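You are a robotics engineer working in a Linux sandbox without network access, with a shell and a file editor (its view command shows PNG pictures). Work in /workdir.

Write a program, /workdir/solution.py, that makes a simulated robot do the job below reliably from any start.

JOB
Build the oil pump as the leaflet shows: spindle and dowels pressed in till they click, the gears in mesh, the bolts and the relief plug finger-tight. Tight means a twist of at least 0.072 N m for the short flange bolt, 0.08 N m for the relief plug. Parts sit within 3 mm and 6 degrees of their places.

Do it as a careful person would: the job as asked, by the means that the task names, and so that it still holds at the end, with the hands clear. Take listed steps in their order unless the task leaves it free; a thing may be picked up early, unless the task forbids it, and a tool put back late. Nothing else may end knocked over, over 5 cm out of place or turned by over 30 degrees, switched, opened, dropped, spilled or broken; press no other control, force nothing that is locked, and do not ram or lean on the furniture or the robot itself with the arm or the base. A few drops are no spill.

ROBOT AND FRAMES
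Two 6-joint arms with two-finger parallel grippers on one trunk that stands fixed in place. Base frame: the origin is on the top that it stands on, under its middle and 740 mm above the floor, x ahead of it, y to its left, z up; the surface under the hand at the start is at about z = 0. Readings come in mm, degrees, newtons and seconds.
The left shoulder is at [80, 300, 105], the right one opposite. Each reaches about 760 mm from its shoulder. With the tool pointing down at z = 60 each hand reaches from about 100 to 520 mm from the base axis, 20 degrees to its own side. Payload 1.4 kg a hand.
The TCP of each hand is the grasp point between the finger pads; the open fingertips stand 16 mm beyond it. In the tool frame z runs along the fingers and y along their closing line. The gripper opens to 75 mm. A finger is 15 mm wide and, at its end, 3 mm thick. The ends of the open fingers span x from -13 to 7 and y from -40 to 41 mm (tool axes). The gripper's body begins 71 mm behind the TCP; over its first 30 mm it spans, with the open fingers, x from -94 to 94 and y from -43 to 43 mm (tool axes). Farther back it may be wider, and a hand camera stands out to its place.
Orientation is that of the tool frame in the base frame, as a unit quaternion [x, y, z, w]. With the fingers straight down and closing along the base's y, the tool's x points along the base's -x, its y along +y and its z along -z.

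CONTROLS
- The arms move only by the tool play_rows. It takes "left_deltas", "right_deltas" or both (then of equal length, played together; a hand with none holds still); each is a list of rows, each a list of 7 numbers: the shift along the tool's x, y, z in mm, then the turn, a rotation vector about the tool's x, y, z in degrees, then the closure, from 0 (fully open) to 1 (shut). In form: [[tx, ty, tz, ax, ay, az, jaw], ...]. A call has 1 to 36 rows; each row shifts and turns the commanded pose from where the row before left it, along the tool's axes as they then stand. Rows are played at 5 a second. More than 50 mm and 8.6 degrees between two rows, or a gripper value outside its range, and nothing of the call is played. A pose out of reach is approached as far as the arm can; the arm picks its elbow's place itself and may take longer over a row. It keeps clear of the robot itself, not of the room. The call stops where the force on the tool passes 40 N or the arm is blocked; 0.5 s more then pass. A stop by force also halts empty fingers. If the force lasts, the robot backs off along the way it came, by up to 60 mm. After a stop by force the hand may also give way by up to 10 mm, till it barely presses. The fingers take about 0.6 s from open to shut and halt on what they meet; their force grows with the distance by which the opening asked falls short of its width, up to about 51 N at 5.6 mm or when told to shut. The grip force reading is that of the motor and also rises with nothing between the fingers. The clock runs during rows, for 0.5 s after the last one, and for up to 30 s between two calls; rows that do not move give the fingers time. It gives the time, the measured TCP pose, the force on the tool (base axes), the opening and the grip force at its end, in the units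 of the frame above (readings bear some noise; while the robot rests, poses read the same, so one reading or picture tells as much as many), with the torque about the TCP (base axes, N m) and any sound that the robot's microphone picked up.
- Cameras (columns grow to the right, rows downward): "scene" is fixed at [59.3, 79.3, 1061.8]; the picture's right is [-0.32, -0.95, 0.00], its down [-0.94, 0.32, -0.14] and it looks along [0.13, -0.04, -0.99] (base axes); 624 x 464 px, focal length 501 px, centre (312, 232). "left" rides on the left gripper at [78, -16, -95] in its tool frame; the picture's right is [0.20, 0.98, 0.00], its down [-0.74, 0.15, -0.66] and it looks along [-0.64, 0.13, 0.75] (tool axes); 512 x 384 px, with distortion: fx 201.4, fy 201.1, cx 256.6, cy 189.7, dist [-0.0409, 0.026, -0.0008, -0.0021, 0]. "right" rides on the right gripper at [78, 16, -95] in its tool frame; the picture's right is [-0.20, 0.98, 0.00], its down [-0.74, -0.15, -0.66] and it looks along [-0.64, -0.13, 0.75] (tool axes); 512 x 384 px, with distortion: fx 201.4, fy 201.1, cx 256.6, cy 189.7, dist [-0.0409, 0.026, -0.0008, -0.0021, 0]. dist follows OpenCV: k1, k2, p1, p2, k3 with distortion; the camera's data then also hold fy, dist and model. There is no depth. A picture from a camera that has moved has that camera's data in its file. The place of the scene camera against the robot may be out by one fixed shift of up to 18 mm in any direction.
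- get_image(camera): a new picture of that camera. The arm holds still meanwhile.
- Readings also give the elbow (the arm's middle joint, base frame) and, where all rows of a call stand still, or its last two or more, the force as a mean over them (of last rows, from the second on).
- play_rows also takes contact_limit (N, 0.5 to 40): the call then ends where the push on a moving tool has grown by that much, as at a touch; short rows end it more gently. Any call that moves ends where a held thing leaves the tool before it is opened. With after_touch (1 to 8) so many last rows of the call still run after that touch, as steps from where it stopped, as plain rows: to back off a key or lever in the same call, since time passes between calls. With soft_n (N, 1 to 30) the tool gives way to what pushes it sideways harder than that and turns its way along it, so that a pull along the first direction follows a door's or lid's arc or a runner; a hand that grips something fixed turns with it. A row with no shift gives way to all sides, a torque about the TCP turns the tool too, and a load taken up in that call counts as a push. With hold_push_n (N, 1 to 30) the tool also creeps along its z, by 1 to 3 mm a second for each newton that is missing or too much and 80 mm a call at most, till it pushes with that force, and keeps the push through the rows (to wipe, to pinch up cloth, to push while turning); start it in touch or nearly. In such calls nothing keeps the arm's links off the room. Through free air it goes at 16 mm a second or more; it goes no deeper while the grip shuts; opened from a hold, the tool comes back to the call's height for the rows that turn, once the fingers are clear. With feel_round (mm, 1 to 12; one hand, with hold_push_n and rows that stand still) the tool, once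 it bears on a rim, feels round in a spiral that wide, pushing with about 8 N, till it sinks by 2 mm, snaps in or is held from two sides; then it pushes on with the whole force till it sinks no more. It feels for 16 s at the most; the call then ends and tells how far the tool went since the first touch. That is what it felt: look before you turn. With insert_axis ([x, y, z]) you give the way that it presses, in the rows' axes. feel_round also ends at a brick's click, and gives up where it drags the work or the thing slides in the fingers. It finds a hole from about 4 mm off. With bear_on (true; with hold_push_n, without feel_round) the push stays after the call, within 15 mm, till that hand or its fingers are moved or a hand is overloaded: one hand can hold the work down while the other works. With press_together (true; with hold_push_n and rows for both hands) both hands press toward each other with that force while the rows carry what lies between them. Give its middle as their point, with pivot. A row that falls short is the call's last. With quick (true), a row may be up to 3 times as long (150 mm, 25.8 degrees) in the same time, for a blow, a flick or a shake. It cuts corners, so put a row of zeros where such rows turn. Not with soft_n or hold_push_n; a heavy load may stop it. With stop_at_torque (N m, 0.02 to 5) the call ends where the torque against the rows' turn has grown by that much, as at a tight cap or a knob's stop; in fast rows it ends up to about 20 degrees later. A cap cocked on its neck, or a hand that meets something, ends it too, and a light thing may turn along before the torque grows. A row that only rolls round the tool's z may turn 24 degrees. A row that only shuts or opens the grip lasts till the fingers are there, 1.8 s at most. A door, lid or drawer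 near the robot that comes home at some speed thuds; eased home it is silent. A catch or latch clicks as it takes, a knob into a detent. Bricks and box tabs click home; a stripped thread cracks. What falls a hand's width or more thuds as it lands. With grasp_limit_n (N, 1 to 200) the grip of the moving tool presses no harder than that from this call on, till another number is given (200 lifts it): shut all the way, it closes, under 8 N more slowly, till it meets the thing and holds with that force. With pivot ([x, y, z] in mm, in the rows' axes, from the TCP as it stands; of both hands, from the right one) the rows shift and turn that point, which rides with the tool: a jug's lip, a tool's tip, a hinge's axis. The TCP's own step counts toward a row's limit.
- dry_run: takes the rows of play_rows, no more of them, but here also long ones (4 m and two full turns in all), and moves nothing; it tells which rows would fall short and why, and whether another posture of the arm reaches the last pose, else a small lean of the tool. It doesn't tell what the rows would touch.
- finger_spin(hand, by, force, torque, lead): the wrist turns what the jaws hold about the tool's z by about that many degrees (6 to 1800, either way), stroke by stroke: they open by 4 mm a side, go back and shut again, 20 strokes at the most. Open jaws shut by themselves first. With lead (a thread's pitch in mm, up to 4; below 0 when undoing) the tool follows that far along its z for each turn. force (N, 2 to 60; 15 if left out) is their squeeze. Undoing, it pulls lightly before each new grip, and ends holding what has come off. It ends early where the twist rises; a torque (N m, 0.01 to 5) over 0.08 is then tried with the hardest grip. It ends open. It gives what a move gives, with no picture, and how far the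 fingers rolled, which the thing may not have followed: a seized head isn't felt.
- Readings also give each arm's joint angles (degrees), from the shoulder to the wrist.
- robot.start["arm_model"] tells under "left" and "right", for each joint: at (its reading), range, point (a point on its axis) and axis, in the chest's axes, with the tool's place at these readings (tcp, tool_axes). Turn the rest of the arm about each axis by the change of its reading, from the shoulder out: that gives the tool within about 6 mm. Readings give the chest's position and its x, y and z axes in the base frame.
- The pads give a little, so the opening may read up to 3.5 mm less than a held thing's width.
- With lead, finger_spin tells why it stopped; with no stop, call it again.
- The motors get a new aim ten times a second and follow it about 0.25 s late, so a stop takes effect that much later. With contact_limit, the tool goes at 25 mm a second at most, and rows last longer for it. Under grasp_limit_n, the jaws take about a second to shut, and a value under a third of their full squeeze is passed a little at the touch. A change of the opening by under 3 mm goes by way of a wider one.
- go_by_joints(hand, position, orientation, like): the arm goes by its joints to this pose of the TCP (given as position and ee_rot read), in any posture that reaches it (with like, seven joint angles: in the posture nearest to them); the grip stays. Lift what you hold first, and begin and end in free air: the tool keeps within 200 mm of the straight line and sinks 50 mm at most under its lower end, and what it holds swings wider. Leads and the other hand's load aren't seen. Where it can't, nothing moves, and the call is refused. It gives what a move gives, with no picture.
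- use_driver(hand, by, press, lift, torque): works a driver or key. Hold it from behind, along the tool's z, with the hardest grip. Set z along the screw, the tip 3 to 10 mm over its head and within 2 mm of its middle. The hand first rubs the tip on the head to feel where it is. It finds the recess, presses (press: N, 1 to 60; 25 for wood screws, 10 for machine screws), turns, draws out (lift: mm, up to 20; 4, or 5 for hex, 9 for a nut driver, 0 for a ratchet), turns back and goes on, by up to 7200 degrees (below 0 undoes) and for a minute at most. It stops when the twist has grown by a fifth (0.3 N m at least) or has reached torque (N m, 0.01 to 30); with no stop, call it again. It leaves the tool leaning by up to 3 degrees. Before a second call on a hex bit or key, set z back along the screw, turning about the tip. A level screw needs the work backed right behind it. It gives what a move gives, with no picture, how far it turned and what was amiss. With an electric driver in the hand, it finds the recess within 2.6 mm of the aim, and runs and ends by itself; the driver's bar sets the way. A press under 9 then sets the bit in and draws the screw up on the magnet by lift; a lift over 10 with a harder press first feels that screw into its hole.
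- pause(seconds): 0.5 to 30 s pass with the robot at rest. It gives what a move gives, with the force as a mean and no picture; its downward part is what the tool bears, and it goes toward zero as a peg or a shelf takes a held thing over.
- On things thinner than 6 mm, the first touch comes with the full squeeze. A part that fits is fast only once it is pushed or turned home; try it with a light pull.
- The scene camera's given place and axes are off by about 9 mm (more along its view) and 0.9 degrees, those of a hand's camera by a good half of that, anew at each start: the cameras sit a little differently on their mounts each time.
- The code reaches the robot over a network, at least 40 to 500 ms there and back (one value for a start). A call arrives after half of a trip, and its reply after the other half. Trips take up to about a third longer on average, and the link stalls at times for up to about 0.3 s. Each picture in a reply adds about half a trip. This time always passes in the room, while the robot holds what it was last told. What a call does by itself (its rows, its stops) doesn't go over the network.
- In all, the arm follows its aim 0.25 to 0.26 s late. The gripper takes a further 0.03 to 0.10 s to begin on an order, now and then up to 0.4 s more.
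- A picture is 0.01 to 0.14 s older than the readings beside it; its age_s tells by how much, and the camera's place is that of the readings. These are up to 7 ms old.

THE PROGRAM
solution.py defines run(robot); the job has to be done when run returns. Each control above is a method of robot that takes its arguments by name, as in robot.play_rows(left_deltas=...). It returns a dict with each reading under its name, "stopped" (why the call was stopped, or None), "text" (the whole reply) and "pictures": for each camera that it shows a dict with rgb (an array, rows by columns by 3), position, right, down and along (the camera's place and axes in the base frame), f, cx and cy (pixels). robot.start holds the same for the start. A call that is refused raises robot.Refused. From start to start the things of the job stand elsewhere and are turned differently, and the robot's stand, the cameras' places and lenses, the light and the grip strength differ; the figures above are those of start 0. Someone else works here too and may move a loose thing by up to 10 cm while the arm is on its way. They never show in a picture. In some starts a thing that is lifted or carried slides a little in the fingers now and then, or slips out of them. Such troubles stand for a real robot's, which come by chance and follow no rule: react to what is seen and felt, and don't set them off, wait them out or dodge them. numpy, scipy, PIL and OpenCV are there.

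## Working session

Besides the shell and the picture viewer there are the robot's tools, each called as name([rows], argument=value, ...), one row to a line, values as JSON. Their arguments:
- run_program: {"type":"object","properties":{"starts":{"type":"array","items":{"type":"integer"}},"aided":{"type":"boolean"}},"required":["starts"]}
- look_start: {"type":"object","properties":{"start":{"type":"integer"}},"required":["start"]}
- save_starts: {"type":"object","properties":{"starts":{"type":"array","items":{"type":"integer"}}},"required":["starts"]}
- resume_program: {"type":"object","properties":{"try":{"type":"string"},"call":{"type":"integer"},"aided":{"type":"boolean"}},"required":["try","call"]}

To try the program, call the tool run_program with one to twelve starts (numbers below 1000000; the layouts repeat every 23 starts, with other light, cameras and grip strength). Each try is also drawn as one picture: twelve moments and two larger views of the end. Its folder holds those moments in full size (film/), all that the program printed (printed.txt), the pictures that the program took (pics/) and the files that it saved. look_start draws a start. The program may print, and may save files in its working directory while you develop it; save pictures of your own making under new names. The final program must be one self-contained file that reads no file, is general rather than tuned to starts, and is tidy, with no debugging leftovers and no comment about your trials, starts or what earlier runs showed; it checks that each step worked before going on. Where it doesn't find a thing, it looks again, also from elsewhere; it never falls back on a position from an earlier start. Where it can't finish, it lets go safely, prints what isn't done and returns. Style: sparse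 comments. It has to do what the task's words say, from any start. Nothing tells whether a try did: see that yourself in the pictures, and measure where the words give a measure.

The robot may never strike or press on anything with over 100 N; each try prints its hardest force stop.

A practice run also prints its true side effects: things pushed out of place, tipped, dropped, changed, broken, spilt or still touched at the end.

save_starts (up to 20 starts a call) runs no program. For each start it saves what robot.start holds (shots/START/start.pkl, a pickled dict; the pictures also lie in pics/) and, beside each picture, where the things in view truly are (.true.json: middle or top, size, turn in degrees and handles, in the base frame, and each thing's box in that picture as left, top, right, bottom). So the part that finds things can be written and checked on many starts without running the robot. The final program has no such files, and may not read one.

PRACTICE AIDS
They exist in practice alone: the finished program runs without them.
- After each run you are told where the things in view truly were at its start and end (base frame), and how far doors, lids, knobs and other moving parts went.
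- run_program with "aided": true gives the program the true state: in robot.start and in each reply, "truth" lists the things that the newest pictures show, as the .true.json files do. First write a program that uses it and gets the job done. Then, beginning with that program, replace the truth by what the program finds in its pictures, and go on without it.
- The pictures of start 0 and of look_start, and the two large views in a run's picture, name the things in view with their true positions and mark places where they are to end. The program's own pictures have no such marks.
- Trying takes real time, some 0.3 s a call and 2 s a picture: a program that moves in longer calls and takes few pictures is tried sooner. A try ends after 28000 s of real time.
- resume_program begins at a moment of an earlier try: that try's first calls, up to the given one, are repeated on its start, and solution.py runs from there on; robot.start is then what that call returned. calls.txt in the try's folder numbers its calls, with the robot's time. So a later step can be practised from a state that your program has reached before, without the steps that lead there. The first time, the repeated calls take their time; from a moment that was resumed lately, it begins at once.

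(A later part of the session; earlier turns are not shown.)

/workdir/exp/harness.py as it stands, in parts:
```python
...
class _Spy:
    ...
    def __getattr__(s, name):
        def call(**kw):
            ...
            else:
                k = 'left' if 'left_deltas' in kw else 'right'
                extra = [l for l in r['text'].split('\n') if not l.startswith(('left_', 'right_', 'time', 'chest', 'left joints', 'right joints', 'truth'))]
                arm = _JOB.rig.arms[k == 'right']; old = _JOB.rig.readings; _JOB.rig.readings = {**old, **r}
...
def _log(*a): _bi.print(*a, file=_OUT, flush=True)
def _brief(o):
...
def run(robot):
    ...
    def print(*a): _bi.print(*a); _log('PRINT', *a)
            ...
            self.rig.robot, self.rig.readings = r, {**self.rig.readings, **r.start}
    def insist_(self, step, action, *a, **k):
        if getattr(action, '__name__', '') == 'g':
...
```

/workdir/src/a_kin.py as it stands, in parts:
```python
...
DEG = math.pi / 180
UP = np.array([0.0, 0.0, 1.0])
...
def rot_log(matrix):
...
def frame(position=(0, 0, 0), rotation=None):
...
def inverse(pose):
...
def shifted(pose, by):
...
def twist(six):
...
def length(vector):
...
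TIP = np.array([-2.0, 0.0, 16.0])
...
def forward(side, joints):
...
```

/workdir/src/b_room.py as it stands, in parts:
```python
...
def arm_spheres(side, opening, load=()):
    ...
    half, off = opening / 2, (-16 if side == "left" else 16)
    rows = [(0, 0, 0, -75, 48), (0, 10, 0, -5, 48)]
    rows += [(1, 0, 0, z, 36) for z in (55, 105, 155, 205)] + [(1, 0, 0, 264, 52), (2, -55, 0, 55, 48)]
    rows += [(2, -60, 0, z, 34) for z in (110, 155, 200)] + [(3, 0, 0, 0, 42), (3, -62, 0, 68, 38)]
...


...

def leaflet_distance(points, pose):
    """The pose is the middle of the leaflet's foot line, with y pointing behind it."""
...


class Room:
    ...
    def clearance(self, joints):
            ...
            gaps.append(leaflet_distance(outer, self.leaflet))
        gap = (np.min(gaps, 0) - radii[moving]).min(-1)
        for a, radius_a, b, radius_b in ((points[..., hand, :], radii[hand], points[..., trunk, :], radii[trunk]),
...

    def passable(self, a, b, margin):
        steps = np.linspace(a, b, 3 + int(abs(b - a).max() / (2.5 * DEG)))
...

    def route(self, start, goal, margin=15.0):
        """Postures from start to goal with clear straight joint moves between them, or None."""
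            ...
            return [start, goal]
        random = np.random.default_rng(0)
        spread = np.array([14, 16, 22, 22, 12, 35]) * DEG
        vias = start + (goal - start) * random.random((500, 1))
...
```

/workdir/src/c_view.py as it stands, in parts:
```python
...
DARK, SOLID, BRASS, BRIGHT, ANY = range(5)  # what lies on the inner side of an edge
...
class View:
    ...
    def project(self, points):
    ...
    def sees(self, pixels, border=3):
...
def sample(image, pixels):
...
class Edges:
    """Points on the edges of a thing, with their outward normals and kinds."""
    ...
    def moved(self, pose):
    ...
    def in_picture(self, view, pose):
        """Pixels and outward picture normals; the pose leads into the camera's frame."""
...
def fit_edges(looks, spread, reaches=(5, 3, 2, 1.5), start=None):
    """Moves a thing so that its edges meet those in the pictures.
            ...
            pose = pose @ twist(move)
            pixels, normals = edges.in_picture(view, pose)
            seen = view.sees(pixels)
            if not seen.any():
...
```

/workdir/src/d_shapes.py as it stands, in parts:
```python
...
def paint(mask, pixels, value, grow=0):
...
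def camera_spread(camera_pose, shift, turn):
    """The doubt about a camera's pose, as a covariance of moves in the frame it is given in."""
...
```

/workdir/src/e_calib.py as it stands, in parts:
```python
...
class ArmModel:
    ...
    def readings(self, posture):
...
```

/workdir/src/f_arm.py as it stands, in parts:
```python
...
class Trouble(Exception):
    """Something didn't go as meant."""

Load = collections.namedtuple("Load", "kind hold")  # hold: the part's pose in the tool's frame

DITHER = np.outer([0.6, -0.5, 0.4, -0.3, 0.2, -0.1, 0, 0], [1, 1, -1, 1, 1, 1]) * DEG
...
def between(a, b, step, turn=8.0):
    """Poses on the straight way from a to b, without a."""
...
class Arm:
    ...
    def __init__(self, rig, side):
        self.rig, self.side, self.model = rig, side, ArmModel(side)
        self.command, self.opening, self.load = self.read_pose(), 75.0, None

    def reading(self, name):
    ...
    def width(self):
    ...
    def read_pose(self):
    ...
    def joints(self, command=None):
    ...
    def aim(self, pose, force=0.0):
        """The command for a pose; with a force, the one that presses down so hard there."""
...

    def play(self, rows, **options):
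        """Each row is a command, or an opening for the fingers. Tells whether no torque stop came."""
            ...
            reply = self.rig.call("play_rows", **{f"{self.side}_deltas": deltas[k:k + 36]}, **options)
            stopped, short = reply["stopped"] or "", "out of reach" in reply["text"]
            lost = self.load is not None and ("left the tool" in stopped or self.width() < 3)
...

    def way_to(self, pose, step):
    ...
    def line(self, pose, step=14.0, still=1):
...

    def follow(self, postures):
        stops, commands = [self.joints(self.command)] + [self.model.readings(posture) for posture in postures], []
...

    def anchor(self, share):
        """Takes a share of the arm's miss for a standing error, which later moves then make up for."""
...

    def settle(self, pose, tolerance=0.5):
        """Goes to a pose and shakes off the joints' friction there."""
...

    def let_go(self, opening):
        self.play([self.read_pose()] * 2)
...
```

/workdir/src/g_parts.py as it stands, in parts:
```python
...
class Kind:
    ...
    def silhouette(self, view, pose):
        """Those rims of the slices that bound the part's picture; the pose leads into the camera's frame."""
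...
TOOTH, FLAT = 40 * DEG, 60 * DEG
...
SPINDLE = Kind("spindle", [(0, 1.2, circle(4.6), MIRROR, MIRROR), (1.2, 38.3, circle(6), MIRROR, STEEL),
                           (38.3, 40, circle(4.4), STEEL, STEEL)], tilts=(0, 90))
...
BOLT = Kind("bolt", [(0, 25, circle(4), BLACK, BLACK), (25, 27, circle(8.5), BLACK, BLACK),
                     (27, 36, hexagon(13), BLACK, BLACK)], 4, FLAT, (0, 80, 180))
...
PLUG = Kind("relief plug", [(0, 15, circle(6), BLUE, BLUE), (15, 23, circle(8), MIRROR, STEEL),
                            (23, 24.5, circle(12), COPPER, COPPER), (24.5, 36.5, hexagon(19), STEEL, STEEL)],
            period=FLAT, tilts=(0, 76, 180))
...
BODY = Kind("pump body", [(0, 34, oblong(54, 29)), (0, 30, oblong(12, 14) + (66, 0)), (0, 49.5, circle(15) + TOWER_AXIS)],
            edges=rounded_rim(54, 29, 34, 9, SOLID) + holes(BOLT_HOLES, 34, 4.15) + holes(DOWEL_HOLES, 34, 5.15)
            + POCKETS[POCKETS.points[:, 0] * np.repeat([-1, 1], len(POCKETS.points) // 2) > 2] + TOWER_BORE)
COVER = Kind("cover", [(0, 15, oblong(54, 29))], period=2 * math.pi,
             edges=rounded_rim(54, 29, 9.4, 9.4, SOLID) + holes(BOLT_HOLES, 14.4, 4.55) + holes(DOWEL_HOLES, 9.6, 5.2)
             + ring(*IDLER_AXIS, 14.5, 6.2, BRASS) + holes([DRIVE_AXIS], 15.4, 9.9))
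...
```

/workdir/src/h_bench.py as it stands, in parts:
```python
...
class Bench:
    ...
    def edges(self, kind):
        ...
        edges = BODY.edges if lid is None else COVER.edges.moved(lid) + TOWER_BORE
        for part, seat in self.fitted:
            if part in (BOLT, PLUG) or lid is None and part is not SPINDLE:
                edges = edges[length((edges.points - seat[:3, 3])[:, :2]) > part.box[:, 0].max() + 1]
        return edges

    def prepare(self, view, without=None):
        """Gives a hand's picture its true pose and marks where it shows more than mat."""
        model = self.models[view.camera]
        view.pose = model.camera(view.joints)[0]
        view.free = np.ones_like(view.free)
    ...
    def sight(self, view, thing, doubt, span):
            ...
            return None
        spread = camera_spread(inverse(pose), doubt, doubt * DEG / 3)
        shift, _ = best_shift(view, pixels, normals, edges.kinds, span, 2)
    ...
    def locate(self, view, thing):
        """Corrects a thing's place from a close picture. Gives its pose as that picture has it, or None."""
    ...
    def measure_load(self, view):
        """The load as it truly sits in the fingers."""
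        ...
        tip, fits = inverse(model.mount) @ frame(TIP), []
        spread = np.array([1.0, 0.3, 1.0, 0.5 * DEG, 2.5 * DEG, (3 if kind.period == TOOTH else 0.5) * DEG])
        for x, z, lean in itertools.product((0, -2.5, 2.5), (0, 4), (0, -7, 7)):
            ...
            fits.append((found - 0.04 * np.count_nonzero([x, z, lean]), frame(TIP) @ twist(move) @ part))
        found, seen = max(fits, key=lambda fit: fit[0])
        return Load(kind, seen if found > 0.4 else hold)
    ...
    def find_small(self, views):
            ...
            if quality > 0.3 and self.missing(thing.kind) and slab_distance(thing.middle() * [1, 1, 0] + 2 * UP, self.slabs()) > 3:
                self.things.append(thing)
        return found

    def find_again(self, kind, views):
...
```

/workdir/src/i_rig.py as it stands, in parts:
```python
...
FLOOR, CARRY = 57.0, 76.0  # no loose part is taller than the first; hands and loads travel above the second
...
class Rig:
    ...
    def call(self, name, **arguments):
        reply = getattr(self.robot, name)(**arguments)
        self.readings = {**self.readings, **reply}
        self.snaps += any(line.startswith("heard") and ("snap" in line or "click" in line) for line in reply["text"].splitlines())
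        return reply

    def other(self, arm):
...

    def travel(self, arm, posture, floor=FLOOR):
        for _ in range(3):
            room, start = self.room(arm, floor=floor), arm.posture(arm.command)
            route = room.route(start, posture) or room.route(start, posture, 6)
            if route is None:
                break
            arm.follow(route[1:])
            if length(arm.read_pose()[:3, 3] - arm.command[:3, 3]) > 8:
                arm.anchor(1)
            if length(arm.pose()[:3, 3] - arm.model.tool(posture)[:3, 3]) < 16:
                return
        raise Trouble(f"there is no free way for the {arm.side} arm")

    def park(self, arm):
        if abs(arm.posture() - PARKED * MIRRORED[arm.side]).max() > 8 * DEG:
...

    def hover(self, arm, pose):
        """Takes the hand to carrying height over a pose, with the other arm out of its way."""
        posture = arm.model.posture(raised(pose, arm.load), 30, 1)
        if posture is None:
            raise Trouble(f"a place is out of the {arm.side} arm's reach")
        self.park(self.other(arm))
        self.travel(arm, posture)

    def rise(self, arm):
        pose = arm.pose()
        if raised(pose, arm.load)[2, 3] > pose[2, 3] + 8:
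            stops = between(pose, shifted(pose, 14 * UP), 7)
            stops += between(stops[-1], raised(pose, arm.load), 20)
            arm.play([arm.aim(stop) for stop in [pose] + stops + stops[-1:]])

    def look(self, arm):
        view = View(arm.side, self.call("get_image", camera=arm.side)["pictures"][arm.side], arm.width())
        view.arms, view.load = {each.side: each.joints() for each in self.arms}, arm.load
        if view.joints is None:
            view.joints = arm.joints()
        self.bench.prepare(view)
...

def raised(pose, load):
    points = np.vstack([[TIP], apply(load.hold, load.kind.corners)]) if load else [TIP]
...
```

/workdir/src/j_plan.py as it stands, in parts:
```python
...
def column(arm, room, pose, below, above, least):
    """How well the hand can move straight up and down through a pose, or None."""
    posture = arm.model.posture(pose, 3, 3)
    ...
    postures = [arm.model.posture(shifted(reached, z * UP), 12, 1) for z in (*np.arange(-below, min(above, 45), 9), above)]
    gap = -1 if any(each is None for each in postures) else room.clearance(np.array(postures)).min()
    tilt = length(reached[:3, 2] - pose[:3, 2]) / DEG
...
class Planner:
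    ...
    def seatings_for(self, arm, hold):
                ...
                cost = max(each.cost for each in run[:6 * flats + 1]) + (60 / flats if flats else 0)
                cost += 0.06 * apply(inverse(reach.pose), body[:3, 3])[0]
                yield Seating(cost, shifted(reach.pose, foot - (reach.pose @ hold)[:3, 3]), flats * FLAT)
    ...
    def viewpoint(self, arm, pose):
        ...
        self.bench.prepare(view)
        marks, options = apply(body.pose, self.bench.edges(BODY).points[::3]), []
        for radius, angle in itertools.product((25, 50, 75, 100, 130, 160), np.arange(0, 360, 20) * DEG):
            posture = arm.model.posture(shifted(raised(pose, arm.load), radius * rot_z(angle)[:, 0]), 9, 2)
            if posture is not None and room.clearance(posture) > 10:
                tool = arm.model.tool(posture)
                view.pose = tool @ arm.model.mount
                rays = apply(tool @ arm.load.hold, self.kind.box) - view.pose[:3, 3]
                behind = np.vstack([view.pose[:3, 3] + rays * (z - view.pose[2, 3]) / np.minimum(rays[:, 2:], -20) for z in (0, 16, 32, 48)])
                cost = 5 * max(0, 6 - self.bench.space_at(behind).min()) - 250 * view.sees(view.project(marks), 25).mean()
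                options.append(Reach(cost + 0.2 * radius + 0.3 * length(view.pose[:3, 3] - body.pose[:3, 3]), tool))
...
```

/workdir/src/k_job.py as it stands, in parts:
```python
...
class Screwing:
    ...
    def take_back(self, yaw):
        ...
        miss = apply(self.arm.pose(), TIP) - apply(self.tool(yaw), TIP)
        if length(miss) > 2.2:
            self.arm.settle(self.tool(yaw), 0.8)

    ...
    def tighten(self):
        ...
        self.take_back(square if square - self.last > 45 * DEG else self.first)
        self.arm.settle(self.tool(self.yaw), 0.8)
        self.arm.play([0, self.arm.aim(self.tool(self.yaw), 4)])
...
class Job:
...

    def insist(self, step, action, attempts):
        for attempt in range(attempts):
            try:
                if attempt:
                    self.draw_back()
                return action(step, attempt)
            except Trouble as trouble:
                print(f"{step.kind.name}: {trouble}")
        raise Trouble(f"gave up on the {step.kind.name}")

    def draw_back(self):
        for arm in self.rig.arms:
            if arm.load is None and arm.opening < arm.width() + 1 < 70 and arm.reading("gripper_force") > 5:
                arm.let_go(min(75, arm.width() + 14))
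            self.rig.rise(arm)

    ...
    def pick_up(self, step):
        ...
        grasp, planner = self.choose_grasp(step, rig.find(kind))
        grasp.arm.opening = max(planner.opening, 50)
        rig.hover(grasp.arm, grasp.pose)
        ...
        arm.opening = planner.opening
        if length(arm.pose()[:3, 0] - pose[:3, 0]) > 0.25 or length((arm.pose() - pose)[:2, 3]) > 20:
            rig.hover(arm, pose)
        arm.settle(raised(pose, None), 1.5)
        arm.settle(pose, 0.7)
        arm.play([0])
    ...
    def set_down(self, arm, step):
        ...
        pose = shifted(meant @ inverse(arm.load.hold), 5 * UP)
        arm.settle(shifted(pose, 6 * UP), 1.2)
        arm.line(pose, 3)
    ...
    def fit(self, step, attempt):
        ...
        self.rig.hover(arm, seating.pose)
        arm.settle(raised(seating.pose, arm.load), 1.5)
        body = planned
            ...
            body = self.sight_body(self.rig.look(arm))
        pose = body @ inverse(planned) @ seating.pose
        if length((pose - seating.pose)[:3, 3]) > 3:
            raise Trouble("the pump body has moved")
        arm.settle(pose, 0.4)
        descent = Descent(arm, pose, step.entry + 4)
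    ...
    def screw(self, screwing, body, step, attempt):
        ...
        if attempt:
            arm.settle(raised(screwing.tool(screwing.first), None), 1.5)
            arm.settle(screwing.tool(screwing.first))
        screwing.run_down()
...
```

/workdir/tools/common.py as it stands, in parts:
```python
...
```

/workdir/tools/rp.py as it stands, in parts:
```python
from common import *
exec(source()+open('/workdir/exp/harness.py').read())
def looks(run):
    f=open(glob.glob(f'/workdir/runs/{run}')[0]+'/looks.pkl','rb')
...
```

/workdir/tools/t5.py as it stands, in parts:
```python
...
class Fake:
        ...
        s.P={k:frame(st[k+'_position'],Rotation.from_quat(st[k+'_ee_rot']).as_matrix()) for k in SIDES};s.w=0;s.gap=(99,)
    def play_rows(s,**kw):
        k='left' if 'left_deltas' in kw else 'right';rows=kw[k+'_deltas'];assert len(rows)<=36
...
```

```bash
cd /workdir; cat > tools/ed.py <<'E'
import glob
def sub(letter,old,new):
    p=glob.glob('/workdir/src/%s_*.py'%letter)[0] if len(letter)==1 else letter;s=open(p).read();assert s.count(old)==1,(letter,s.count(old),old);open(p,'w').write(s.replace(old,new))
def swap(letter,start,end,new):
    p=glob.glob('/workdir/src/%s_*.py'%letter)[0] if len(letter)==1 else letter;s=open(p).read();assert s.count(start)==1,(letter,s.count(start),start);i=s.index(start);j=s.index(end,i+1) if end else len(s);open(p,'w').write(s[:i]+new+s[j:])
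E
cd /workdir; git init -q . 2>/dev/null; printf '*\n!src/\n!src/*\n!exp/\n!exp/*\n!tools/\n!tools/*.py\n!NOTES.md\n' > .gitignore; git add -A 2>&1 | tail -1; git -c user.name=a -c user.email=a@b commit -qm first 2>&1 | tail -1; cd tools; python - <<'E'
from ed import *
sub('b','''    rows = [(0, 0, 0, -75, 48), (0, 10, 0, -5, 48)]
    rows += [(1, 0, 0, z, 36) for z in (55, 105, 155, 205)]''','''    rows = [(0, 0, 0, -75, 39), (0, 18, 0, -20, 46)]
    rows += [(1, 0, 0, z, 33) for z in (20, 60, 105, 155, 205)]''')
swap('b','        gap = (np.min(gaps, 0) - radii[moving]).min(-1)','    def passable','''        own = sphere_gap(points[..., hand, :], radii[hand], points[..., trunk, :], radii[trunk])
        return np.min([(np.min(gaps, 0) - radii[moving]).min(-1), 0.3 * own + 3, 0.6 * sphere_gap(points, radii, *self.other)], 0)

''')
sub('b','def leaflet_distance','''def sphere_gap(a, radii_a, b, radii_b):
    return (length(a[..., :, None, :] - b[..., None, :, :]) - radii_a[:, None] - radii_b).min((-1, -2))


def leaflet_distance''')
sub('b','''    def route(self, start, goal, margin=15.0):''','''    def route(self, start, goal, margin, random):''')
sub('b','''        random = np.random.default_rng(0)
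''','')
sub('f','''Load = collections''','''class Barred(Trouble):
    """An arm can't get to a pose."""


Load = collections''')
swap('f','    def play(self','            stopped, short','''    def row(self, start, end):
        step = inverse(start) @ end
        return [*map(float, np.r_[step[:3, 3], rot_log(step[:3, :3]) / DEG]), 1 - self.opening / 75]

    def play(self, rows, **options):
        """Each row is a command, or an opening for the fingers. Tells whether no torque stop came."""
        deltas = []
        for row in rows:
            if np.ndim(row) == 0:
                row, self.opening = self.command, float(row)
            for command in between(self.command, row, 48, 25 if options.get("quick") else 8.5):
                deltas.append(self.row(self.command, command))
                self.command = command
        for k in range(0, len(deltas), 36):
            reply = self.rig.call("play_rows", **{f"{self.side}_deltas": deltas[k:k + 36]}, **options)
''')
swap('f','    def follow','    def anchor','''    def way_through(self, postures):
        stops, commands = [self.joints(self.command)] + [self.model.readings(posture) for posture in postures], []
        for a, b in zip(stops, stops[1:]):
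            for count in itertools.count(1):
                poses = forward(self.side, np.linspace(a, b, count + 1))
                cosines = (np.einsum("kij,kij->k", poses[1:, :3, :3], poses[:-1, :3, :3]) - 1) / 2
                if length(np.diff(poses[:, :3, 3], axis=0)).max() < 42 and cosines.min() > math.cos(8.4 * DEG):
                    break
            commands += list(poses[1:])
        return commands + commands[-1:] * 2

    def clear_of_itself(self, commands):
        stops = [self.command] + commands[::-1 - len(commands) // 36][::-1]
        reply = self.rig.call("dry_run", **{f"{self.side}_deltas": [self.row(a, b) for a, b in zip(stops, stops[1:])]})
        return "would meet" not in reply["text"]

''')
swap('f','    def settle','    def let_go','''    def settle(self, pose, tolerance=1.2):
        """Goes to a pose and shakes off the joints' friction there."""
        for slack in (0, 0.2, 0.4, 0.7, 4):
            commands = self.way_to(pose, 14)
            self.play(commands + list(forward(self.side, self.joints(commands[-1]) + DITHER)))
            miss = length((apply(self.pose(), TIP) - apply(pose, TIP)) * [1, 1, 0.6])
            if miss < tolerance + slack:
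                return
            self.anchor(1 if miss > 4 else 0.4)
        raise Trouble(f"the {self.side} hand doesn't get to its place")

''')
sub('f','''        self.command, self.opening, self.load = self.read_pose(), 75.0, None
''','''        self.command, self.opening, self.load, self.barred = self.read_pose(), 75.0, None, []

    def is_barred(self, pose):
        return any(length((pose - other)[:3, 3]) < 10 and np.linalg.norm((pose - other)[:3, :3]) < 0.22 for other in self.barred)
''')
swap('i','        reply = getattr','        self.readings = {','''        try:
            reply = getattr(self.robot, name)(**arguments)
        except self.robot.Refused as refusal:
            reply = {"stopped": f"refused: {refusal}", "text": ""}
''')
swap('i','    def travel','    def park','''    def travel(self, arm, posture, floor=FLOOR):
        for margin in (15, 18, 10, 5):
            route = self.room(arm, floor=floor).route(arm.posture(arm.command), posture, margin, self.random)
            if route and arm.clear_of_itself(commands := arm.way_through(route[1:])):
                arm.play(commands)
                if length(arm.read_pose()[:3, 3] - arm.command[:3, 3]) > 8:
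                    arm.anchor(1)
                if length(arm.pose()[:3, 3] - arm.model.tool(posture)[:3, 3]) < 16:
                    return
            elif arm.load is None and arm.opening < arm.width() - 3:
                arm.play([arm.opening])
        raise Barred(f"there is no free way for the {arm.side} arm")

''')
swap('i','    def hover','    def look','''    def hover(self, arm, pose):
        """Takes the hand to carrying height behind a pose, with the other arm out of its way."""
        posture = arm.model.posture(raised(pose, arm.load), 30, 1)
        self.park(self.other(arm))
        if posture is not None:
            with contextlib.suppress(Barred):
                self.travel(arm, posture)
                if arm.clear_of_itself(arm.way_to(pose, 30)):
                    return
        arm.barred.append(pose)
        raise Barred(f"the {arm.side} hand has to come another way")

    def rise(self, arm, straight=14):
        pose = arm.pose()
        if raised(pose, arm.load)[2, 3] > pose[2, 3] + 8:
            stops = between(pose, shifted(pose, straight * UP), 7)
            stops += between(stops[-1], raised(stops[-1], arm.load), 20)
            arm.play([arm.aim(stop) for stop in [pose] + stops + stops[-1:]])

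''')
swap('i','def raised',None,'''def backed(pose, height):
    """A pose drawn back along the fingers till it is so much higher."""
    return shifted(pose, height * pose[:3, 2] / min(pose[2, 2], -0.5))


def raised(pose, load):
    points = np.vstack([[TIP], apply(load.hold, load.kind.corners)]) if load else [TIP]
    return backed(pose, CARRY - apply(pose, points)[:, 2].min())
''')
swap('j','    """How well the hand can move straight','    gap = -1','''    """How well the hand can come to a pose and go on straight down, or None."""
    posture = arm.model.posture(pose, 3, 3)
    if posture is None or arm.is_barred(reached := arm.model.tool(posture)):
        return None
    stops = [shifted(reached, z * UP) for z in np.arange(-below, 0, 9)] + [backed(reached, min(z, above)) for z in (0, 8, 18, 30, 45, 99)]
    postures = [arm.model.posture(stop, 12, 1) for stop in stops]
''')
sub('j','cost += 0.06 * apply(inverse(reach.pose), body[:3, 3])[0]','cost -= 0.12 * min(apply(inverse(reach.pose), body[:3, 3])[0], 20)')
sub('j','if posture is not None and room.clearance(posture) > 10:\n                tool = arm.model.tool(posture)\n','if posture is not None and room.clearance(posture) > 10 and not arm.is_barred(tool := arm.model.tool(posture)):\n')
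swap('h','        spread = np.array([1.0, 0.3','        found, seen = max','''        spread = np.diag(np.square([0.3, 0.25, 0.3, 0.5 * DEG, 2.5 * DEG, (3 if kind.period == TOOTH else 0.5) * DEG]))
        spread[:3, :3] += np.outer(*[(1.2, 0, 1.2)] * 2)
        for slide, lean in itertools.product((0, -1.5, 1.5, 3), (0, -7, 7)):
            start, part = np.array([slide, 0, slide, 0, lean * DEG, 0]), frame(-TIP) @ hold
            edges = Edges(kind.edges.points, kind.edges.normals, ANY) if kind is COVER else kind.silhouette(view, tip @ twist(start) @ part)
            move, _, found = fit_edges([(view, tip, edges.moved(part))], spread, (3, 2, 1.5, 1.5), start)
            fits.append((found - 0.02 * length(move[:3]) - 0.4 * abs(move[4]), frame(TIP) @ twist(move) @ part))
''')
swap('h','        for part, seat in self.fitted:\n            if part in (BOLT','    def prepare','''        for part, seat in self.fitted:
            if part in (BOLT, PLUG) or lid is None and part is not SPINDLE:
                edges = edges[length((edges.points - seat[:3, 3])[:, :2]) > part.box[:, 0].max() + 1]
        return edges

    def share_seen(self, view, thing, border=3):
        return view.sees(view.project(apply(thing.pose, self.edges(thing.kind).points)), border).mean()

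''')
swap('h','        pixels, normals = edges.in_picture(view, pose)\n        if view','        spread = camera_spread(inverse(pose), doubt','''        if self.share_seen(view, thing) < 0.12 + doubt / 30 or length(pose[:3, 3]) > 480:
            return None
        bare = np.ones_like(view.free)
        for part, seat in self.fitted if thing.kind is BODY else ():
            for hull in (apply(seat, hull) for hull in part.hulls):
                if hull[:, 2].max() > 52:
                    paint(bare, view.pixels(apply(pose, np.maximum(hull, (-np.inf, -np.inf, 44)))), 0, 2)
        edges = edges[sample(bare, edges.in_picture(view, pose)[0][None])[0] > 0]
        pixels, normals = edges.in_picture(view, pose)
''')
sub('j','''        marks, options = apply(body.pose, self.bench.edges(BODY).points[::3]), []
''','''        options = []
''')
sub('j','250 * view.sees(view.project(marks), 25).mean()','250 * self.bench.share_seen(view, body, 25)')
sub('h','''                self.things.append(thing)
        return found
''','''                self.things.append(thing)
''')
swap('k','    def insist','    def draw_back','''    def insist(self, step, action, attempts):
        attempt = 0
        for count in range(8 * attempts):
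            try:
                if count:
                    self.draw_back()
                return action(step, attempt)
            except Trouble as trouble:
                print(f"{step.kind.name}: {trouble}")
                attempt += not isinstance(trouble, Barred)
            if attempt == attempts:
                break
        raise Trouble(f"gave up on the {step.kind.name}")

''')
sub('k','''            if arm.load is None and arm.opening < arm.width() + 1 < 70 and arm.reading("gripper_force") > 5:
                arm.let_go(min(75, arm.width() + 14))
            self.rig.rise(arm)''','''            if arm.load is None and arm.opening < arm.width() + 1 < 70 and arm.reading("gripper_force") > 5:
                arm.let_go(min(75, arm.width() + 14))
            self.rig.rise(arm, 28)''')
sub('k','max(planner.opening, 50)','planner.opening')
sub('k','''        arm.settle(raised(pose, None), 1.5)
        arm.settle(pose, 0.7)''','''        arm.settle(pose)''')
sub('k','''        if length(arm.pose()[:3, 0] - pose[:3, 0]) > 0.25 or length((arm.pose() - pose)[:2, 3]) > 20:
            rig.hover(arm, pose)''','''        rig.hover(arm, pose)''')
sub('k','arm.settle(shifted(pose, 6 * UP), 1.2)','arm.settle(shifted(pose, 6 * UP), 2)')
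swap('k','        arm.settle(raised(seating.pose, arm.load), 1.5)','        pose = body @ inverse','''        arm.line(shifted(seating.pose, 5 * UP), 12, 2)
        view = self.rig.look(arm)
        body = self.sight_body(view) if self.bench.share_seen(view, self.bench.body()) > 0.3 else planned
''')
sub('k','arm.settle(pose, 0.4)','arm.settle(pose, 0.8)')
sub('k','''            arm.settle(raised(screwing.tool(screwing.first), None), 1.5)
''','')
sub('k','''        if length(miss) > 2.2:
            self.arm.settle(self.tool(yaw), 0.8)''','''        if length(miss) > 2.6:
            self.arm.settle(self.tool(yaw), 1.5)''')
sub('k','self.arm.settle(self.tool(self.yaw), 0.8)','self.arm.settle(self.tool(self.yaw))')
sub('/workdir/exp/harness.py',"""            else:
                k = 'left'""","""            elif name == 'dry_run':
                if 'every row' not in r['text']: _log('  %d DRY' % s.n, r['text'][:170])
            else:
                k = 'left'""")
sub('/workdir/tools/t5.py',"    def play_rows","    def dry_run(s,**kw): assert len(list(kw.values())[0])<=36; return {'text':'','stopped':None}\n    def play_rows")
E
cat > a8.py <<'E'
exec(open('/workdir/tools/rp.py').read())
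for run in sys.argv[1:]:
    for d in looks(run):
        if d['n']<35: continue
        J,v,arm=restore(d);B=J.bench
        if arm.load:
            sh=B.share_seen(v,B.body());b=B.body().pose;r=B.locate(v,B.body())
            print(d['n'],arm.load.kind.name,'%.2f'%sh,None if r is None else ((r-b)[:3,3]),_brief(arm.load),_brief(B.measure_load(v)) if arm.pose()[2,3]-arm.load.hold[2,3]>69 else '')
E
python a8.py 021_start1 021_start2
```

```text
bash: line 145: git: command not found
bash: line 145: git: command not found
42 dowel 1.00 [2.24 0.67 0.35] hold(-2.3 0.0 30.8 s-0.1 y-104.9) hold(-1.9 -0.1 30.9 s0.8 y-104.9)
46 dowel 0.59 [-1.55  0.15  0.17] hold(-1.7 -0.2 30.7 s0.9 y-104.9) 
66 dowel 1.00 [ 0.88 -0.37 -0.18] hold(-2.8 0.0 31.8 s0.0 y-164.9) hold(-2.9 -0.0 31.6 s0.2 y-164.9)
70 dowel 0.49 [-0.15  0.05 -0.27] hold(-2.8 -0.1 31.5 s0.5 y-164.9) 
94 spindle 1.00 [ 2.08  0.39 -0.02] hold(-1.3 0.0 45.1 s-0.0 y60.0) hold(-1.4 0.3 44.8 s0.4 y60.0)
99 spindle 0.64 [ 0.52 -0.17  0.04] hold(-1.3 0.3 44.7 s0.5 y60.0) 
121 idler gear 1.00 [-1.4  -0.79  0.12] hold(-1.6 0.0 27.4 s-0.1 y70.1) hold(-3.1 0.4 25.8 s0.4 y71.4)
126 idler gear 0.57 [0.92 0.57 0.22] hold(-3.7 0.6 26.8 s1.1 y71.1) 
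134 idler gear 1.00 [-1.38 -0.76  0.21] hold(-3.7 0.6 26.8 s1.1 y71.1) hold(-3.7 0.7 26.8 s1.5 y71.1)
138 idler gear 0.57 [1.72 1.03 0.09] hold(-3.7 0.8 26.9 s1.5 y71.1) 
163 drive gear 1.00 [-0.22  0.24 -0.29] hold(-1.6 0.0 58.1 s0.2 y-45.1) hold(-1.2 -0.1 58.5 s0.1 y-44.9)
167 drive gear 0.67 [-0.88 -0.16 -0.09] hold(-1.6 -0.0 58.3 s-1.2 y-45.4) 
202 cover 0.98 [ 2.11 -0.87 -0.16] hold(-1.8 0.0 17.4 s0.0 y0.0) hold(-1.6 -0.2 17.3 s-0.6 y-0.1)
230 bolt 1.00 [ 1.02  1.02 -0.24] hold(-2.1 0.0 46.2 s-0.1 y150.2) hold(-3.2 -0.2 45.7 s-1.3 y150.2)
236 bolt 0.83 [-0.04 -0.56  0.09] hold(-4.9 -0.4 48.7 s-1.3 y150.1) 
291 bolt 1.00 [0.39 0.91 0.01] hold(-2.5 0.0 45.9 s0.0 y-89.9) hold(-2.7 -0.2 46.0 s-0.7 y-89.9)
295 bolt 0.76 [-0.07 -0.47  0.65] hold(-4.2 -0.4 48.9 s-0.9 y-89.9) 
356 bolt 1.00 [ 0.78  0.15 -0.45] hold(-2.1 0.0 45.2 s0.4 y-89.8) hold(-2.8 -0.0 45.2 s-1.0 y-89.8)
360 bolt 0.37 [-0.72 -0.21  0.2 ] hold(-4.4 -0.3 48.1 s-0.9 y-89.8) 
363 bolt 1.00 [-1.26  0.45 -0.67] hold(-4.4 -0.3 48.1 s-0.9 y-89.8) hold(-4.3 -0.5 47.9 s-0.4 y-89.7)
367 bolt 0.47 [-0.21 -0.47  0.16] hold(-4.3 -0.5 47.9 s-0.4 y-89.7) 
422 bolt 1.00 [ 1.38  0.15 -0.36] hold(-2.5 0.0 45.9 s0.1 y-150.0) hold(-3.3 0.2 45.7 s-1.1 y-150.0)
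426 bolt 0.79 [ 0.87 -0.09 -0.51] hold(-3.5 0.2 46.0 s-1.1 y-150.0) 
474 plunger 0.96 [-3.21  0.76  0.14] hold(-1.6 0.0 27.4 s0.2 y-29.9) hold(-2.3 -0.2 26.8 s-0.1 y-29.9)
478 plunger 0.18 None hold(-2.3 -0.3 26.8 s-0.4 y-29.9) 
481 plunger 0.95 [ 0.5  -0.57 -0.2 ] hold(-2.3 -0.3 26.8 s-0.4 y-29.9) hold(-2.4 -0.4 26.8 s-0.7 y-29.9)
485 plunger 0.18 None hold(-2.4 -0.4 26.8 s-1.0 y-29.9) 
488 plunger 0.97 [0.9  0.26 0.01] hold(-2.4 -0.4 26.8 s-1.0 y-29.9) hold(-2.4 -0.5 26.8 s-1.0 y-29.9)
492 plunger 0.17 None hold(-2.4 -0.5 26.8 s-1.2 y-29.9) 
495 plunger 1.00 [0.43 0.96 0.11] hold(-2.4 -0.5 26.8 s-1.2 y-29.9) hold(-2.4 -0.5 26.8 s-1.2 y-29.9)
514 plunger 0.94 [-0.89 -0.11 -0.26] hold(-2.8 0.0 27.5 s-0.0 y-30.0) hold(-3.1 -0.1 27.4 s-0.9 y-30.0)
518 plunger 0.17 None hold(-3.1 -0.1 27.5 s-1.0 y-30.0) 
521 plunger 0.95 [ 0.46  0.03 -0.25] hold(-3.1 -0.1 27.5 s-1.0 y-30.0) hold(-3.2 -0.2 27.5 s-1.4 y-30.0)
525 plunger 0.16 None hold(-3.2 -0.2 27.6 s-1.5 y-30.0) 
528 plunger 0.96 [ 0.46 -0.12 -0.24] hold(-3.2 -0.2 27.6 s-1.5 y-30.0) hold(-3.2 -0.3 27.6 s-1.5 y-30.0)
532 plunger 0.13 None hold(-3.2 -0.3 27.6 s-1.7 y-30.0) 
535 plunger 1.00 [0.53 1.38 0.22] hold(-3.2 -0.3 27.6 s-1.7 y-30.0) hold(-3.2 -0.3 27.6 s-1.9 y-30.0)
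556 plunger 0.95 [-0.64  0.01 -0.1 ] hold(-1.4 0.0 26.8 s-0.0 y-29.9) hold(-1.6 -0.2 26.7 s-0.9 y-29.9)
560 plunger 0.18 None hold(-1.6 -0.2 26.8 s-1.1 y-29.9) 
563 plunger 0.97 [ 0.99 -0.09 -0.33] hold(-1.6 -0.2 26.8 s-1.1 y-29.9) hold(-1.6 -0.3 26.8 s-1.4 y-29.9)
567 plunger 0.18 None hold(-1.6 -0.3 26.8 s-1.5 y-29.9) 
570 plunger 1.00 [0.23 1.36 0.3 ] hold(-1.6 -0.3 26.8 s-1.5 y-29.9) hold(-1.7 -0.4 26.8 s-1.7 y-29.9)
45 dowel 1.00 [-0.1   0.11 -0.08] hold(-2.0 0.0 30.5 s-0.1 y-60.0) hold(-1.7 0.0 30.8 s-0.1 y-60.0)
49 dowel 0.46 [ 0.42 -0.11  0.35] hold(-1.6 0.0 30.7 s0.1 y-60.0) 
78 dowel 1.00 [-0.16 -0.54 -0.3 ] hold(-2.7 0.0 29.2 s-0.6 y-75.4) hold(-1.5 0.1 30.3 s-0.3 y-75.4)
82 dowel 0.50 [ 0.71  0.71 -0.02] hold(-1.4 0.1 29.9 s-0.3 y-75.4) 
102 spindle 1.00 [-0.45  0.1   0.12] hold(-1.7 0.0 44.9 s0.1 y120.3) hold(-2.8 0.1 43.6 s0.4 y120.3)
106 spindle 0.64 [ 0.12 -0.93  0.08] hold(-3.4 0.2 44.8 s1.1 y120.3) 
122 idler gear 1.00 [-0.45 -0.23 -0.23] hold(-1.5 0.0 29.1 s0.1 y-129.7) hold(-2.8 0.3 27.9 s-0.2 y-129.8)
127 idler gear 0.45 [0.59 0.44 0.03] hold(-3.4 0.5 29.0 s0.7 y-129.9) 
149 drive gear 0.97 [-0.12  0.65 -0.22] hold(-2.4 0.0 58.9 s-0.3 y-120.2) hold(-3.7 0.0 58.4 s-1.3 y-121.0)
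154 drive gear 0.62 [-0.07 -0.33  0.06] hold(-3.8 0.0 58.6 s-1.3 y-121.0) 
175 cover 1.00 [ 0.7   0.27 -0.25] hold(-3.1 0.0 18.2 s-0.2 y0.2) hold(-4.1 -0.0 17.5 s-0.2 y0.3)
199 bolt 1.00 [0.02 0.53 0.05] hold(-1.8 0.0 46.6 s-0.1 y90.1) hold(-3.6 0.0 45.9 s-2.1 y90.1)
203 bolt 0.52 [ 0.15 -0.35  0.27] hold(-3.8 0.1 46.3 s-2.2 y90.1) 
260 bolt 1.00 [-0.9  -0.29  0.84] hold(-2.2 0.0 44.1 s-0.2 y-90.0) hold(-1.1 0.2 45.5 s-0.8 y-90.0)
264 bolt 0.75 [0.55 1.1  0.26] hold(-2.3 0.4 47.8 s-0.6 y-90.0) 
315 bolt 1.00 [-0.46 -0.07  0.05] hold(-2.1 0.0 44.3 s0.1 y-149.9) hold(-4.0 -0.2 43.6 s-2.5 y-149.8)
320 bolt 0.30 [-0.42 -0.5   1.  ] hold(-6.3 -0.1 47.5 s-1.0 y-149.9) 
323 bolt 1.00 [-0.36  0.61 -0.17] hold(-6.3 -0.1 47.5 s-1.0 y-149.9) hold(-6.2 -0.0 47.4 s-0.7 y-149.9)
327 bolt 0.30 [-0.23 -1.47  0.97] hold(-6.1 0.0 47.4 s-0.7 y-149.9) 
330 bolt 1.00 [ 0.47 -0.03  0.01] hold(-6.1 0.0 47.4 s-0.7 y-149.9) hold(-6.1 0.2 47.4 s-0.6 y-149.9)
334 bolt 0.30 [-0.6  -0.98  0.68] hold(-6.0 0.2 47.3 s-0.5 y-149.9) 
337 bolt 0.00 None hold(-6.0 0.2 47.3 s-0.5 y-149.9) hold(-5.9 0.3 47.3 s-0.2 y-149.9)
358 bolt 1.00 [-0.56 -0.44 -0.29] hold(-2.1 0.0 45.2 s0.1 y-90.1) hold(-4.0 -0.2 44.4 s-1.9 y-90.1)
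362 bolt 0.34 [-0.5  -0.74  0.91] hold(-4.3 -0.2 44.9 s-2.0 y-90.1) 
365 bolt 1.00 [ 0.22  0.76 -0.18] hold(-4.3 -0.2 44.9 s-2.0 y-90.1) hold(-4.6 -0.3 44.9 s-2.5 y-90.1)
369 bolt 0.31 [-0.16 -0.77  1.37] hold(-4.8 -0.3 45.0 s-2.6 y-90.1) 
372 bolt 1.00 [-0.1  -0.01  0.04] hold(-4.8 -0.3 45.0 s-2.6 y-90.1) hold(-4.9 -0.1 45.1 s-2.9 y-90.1)
376 bolt 0.31 [-0.39 -0.88  0.9 ] hold(-4.9 -0.1 45.1 s-2.8 y-90.1) 
379 bolt 0.41 None hold(-4.9 -0.1 45.1 s-2.8 y-90.1) hold(-4.8 0.1 45.2 s-2.6 y-90.1)
396 bolt 1.00 [-0.23 -1.08  0.1 ] hold(-2.3 0.0 45.4 s0.1 y-89.9) hold(-4.2 0.3 44.6 s-2.1 y-89.9)
400 bolt 0.29 [ 0.1  -0.    0.63] hold(-4.4 0.4 44.8 s-2.3 y-89.9) 
403 bolt 1.00 [ 0.4   1.3  -0.12] hold(-4.4 0.4 44.8 s-2.3 y-89.9) hold(-4.4 0.5 44.8 s-2.3 y-89.9)
407 bolt 0.33 [-0.32 -0.3   0.71] hold(-5.1 0.6 45.9 s-1.2 y-89.9) 
410 bolt 0.00 None hold(-5.1 0.6 45.9 s-1.2 y-89.9) hold(-5.0 0.7 46.0 s-1.3 y-89.9)
```

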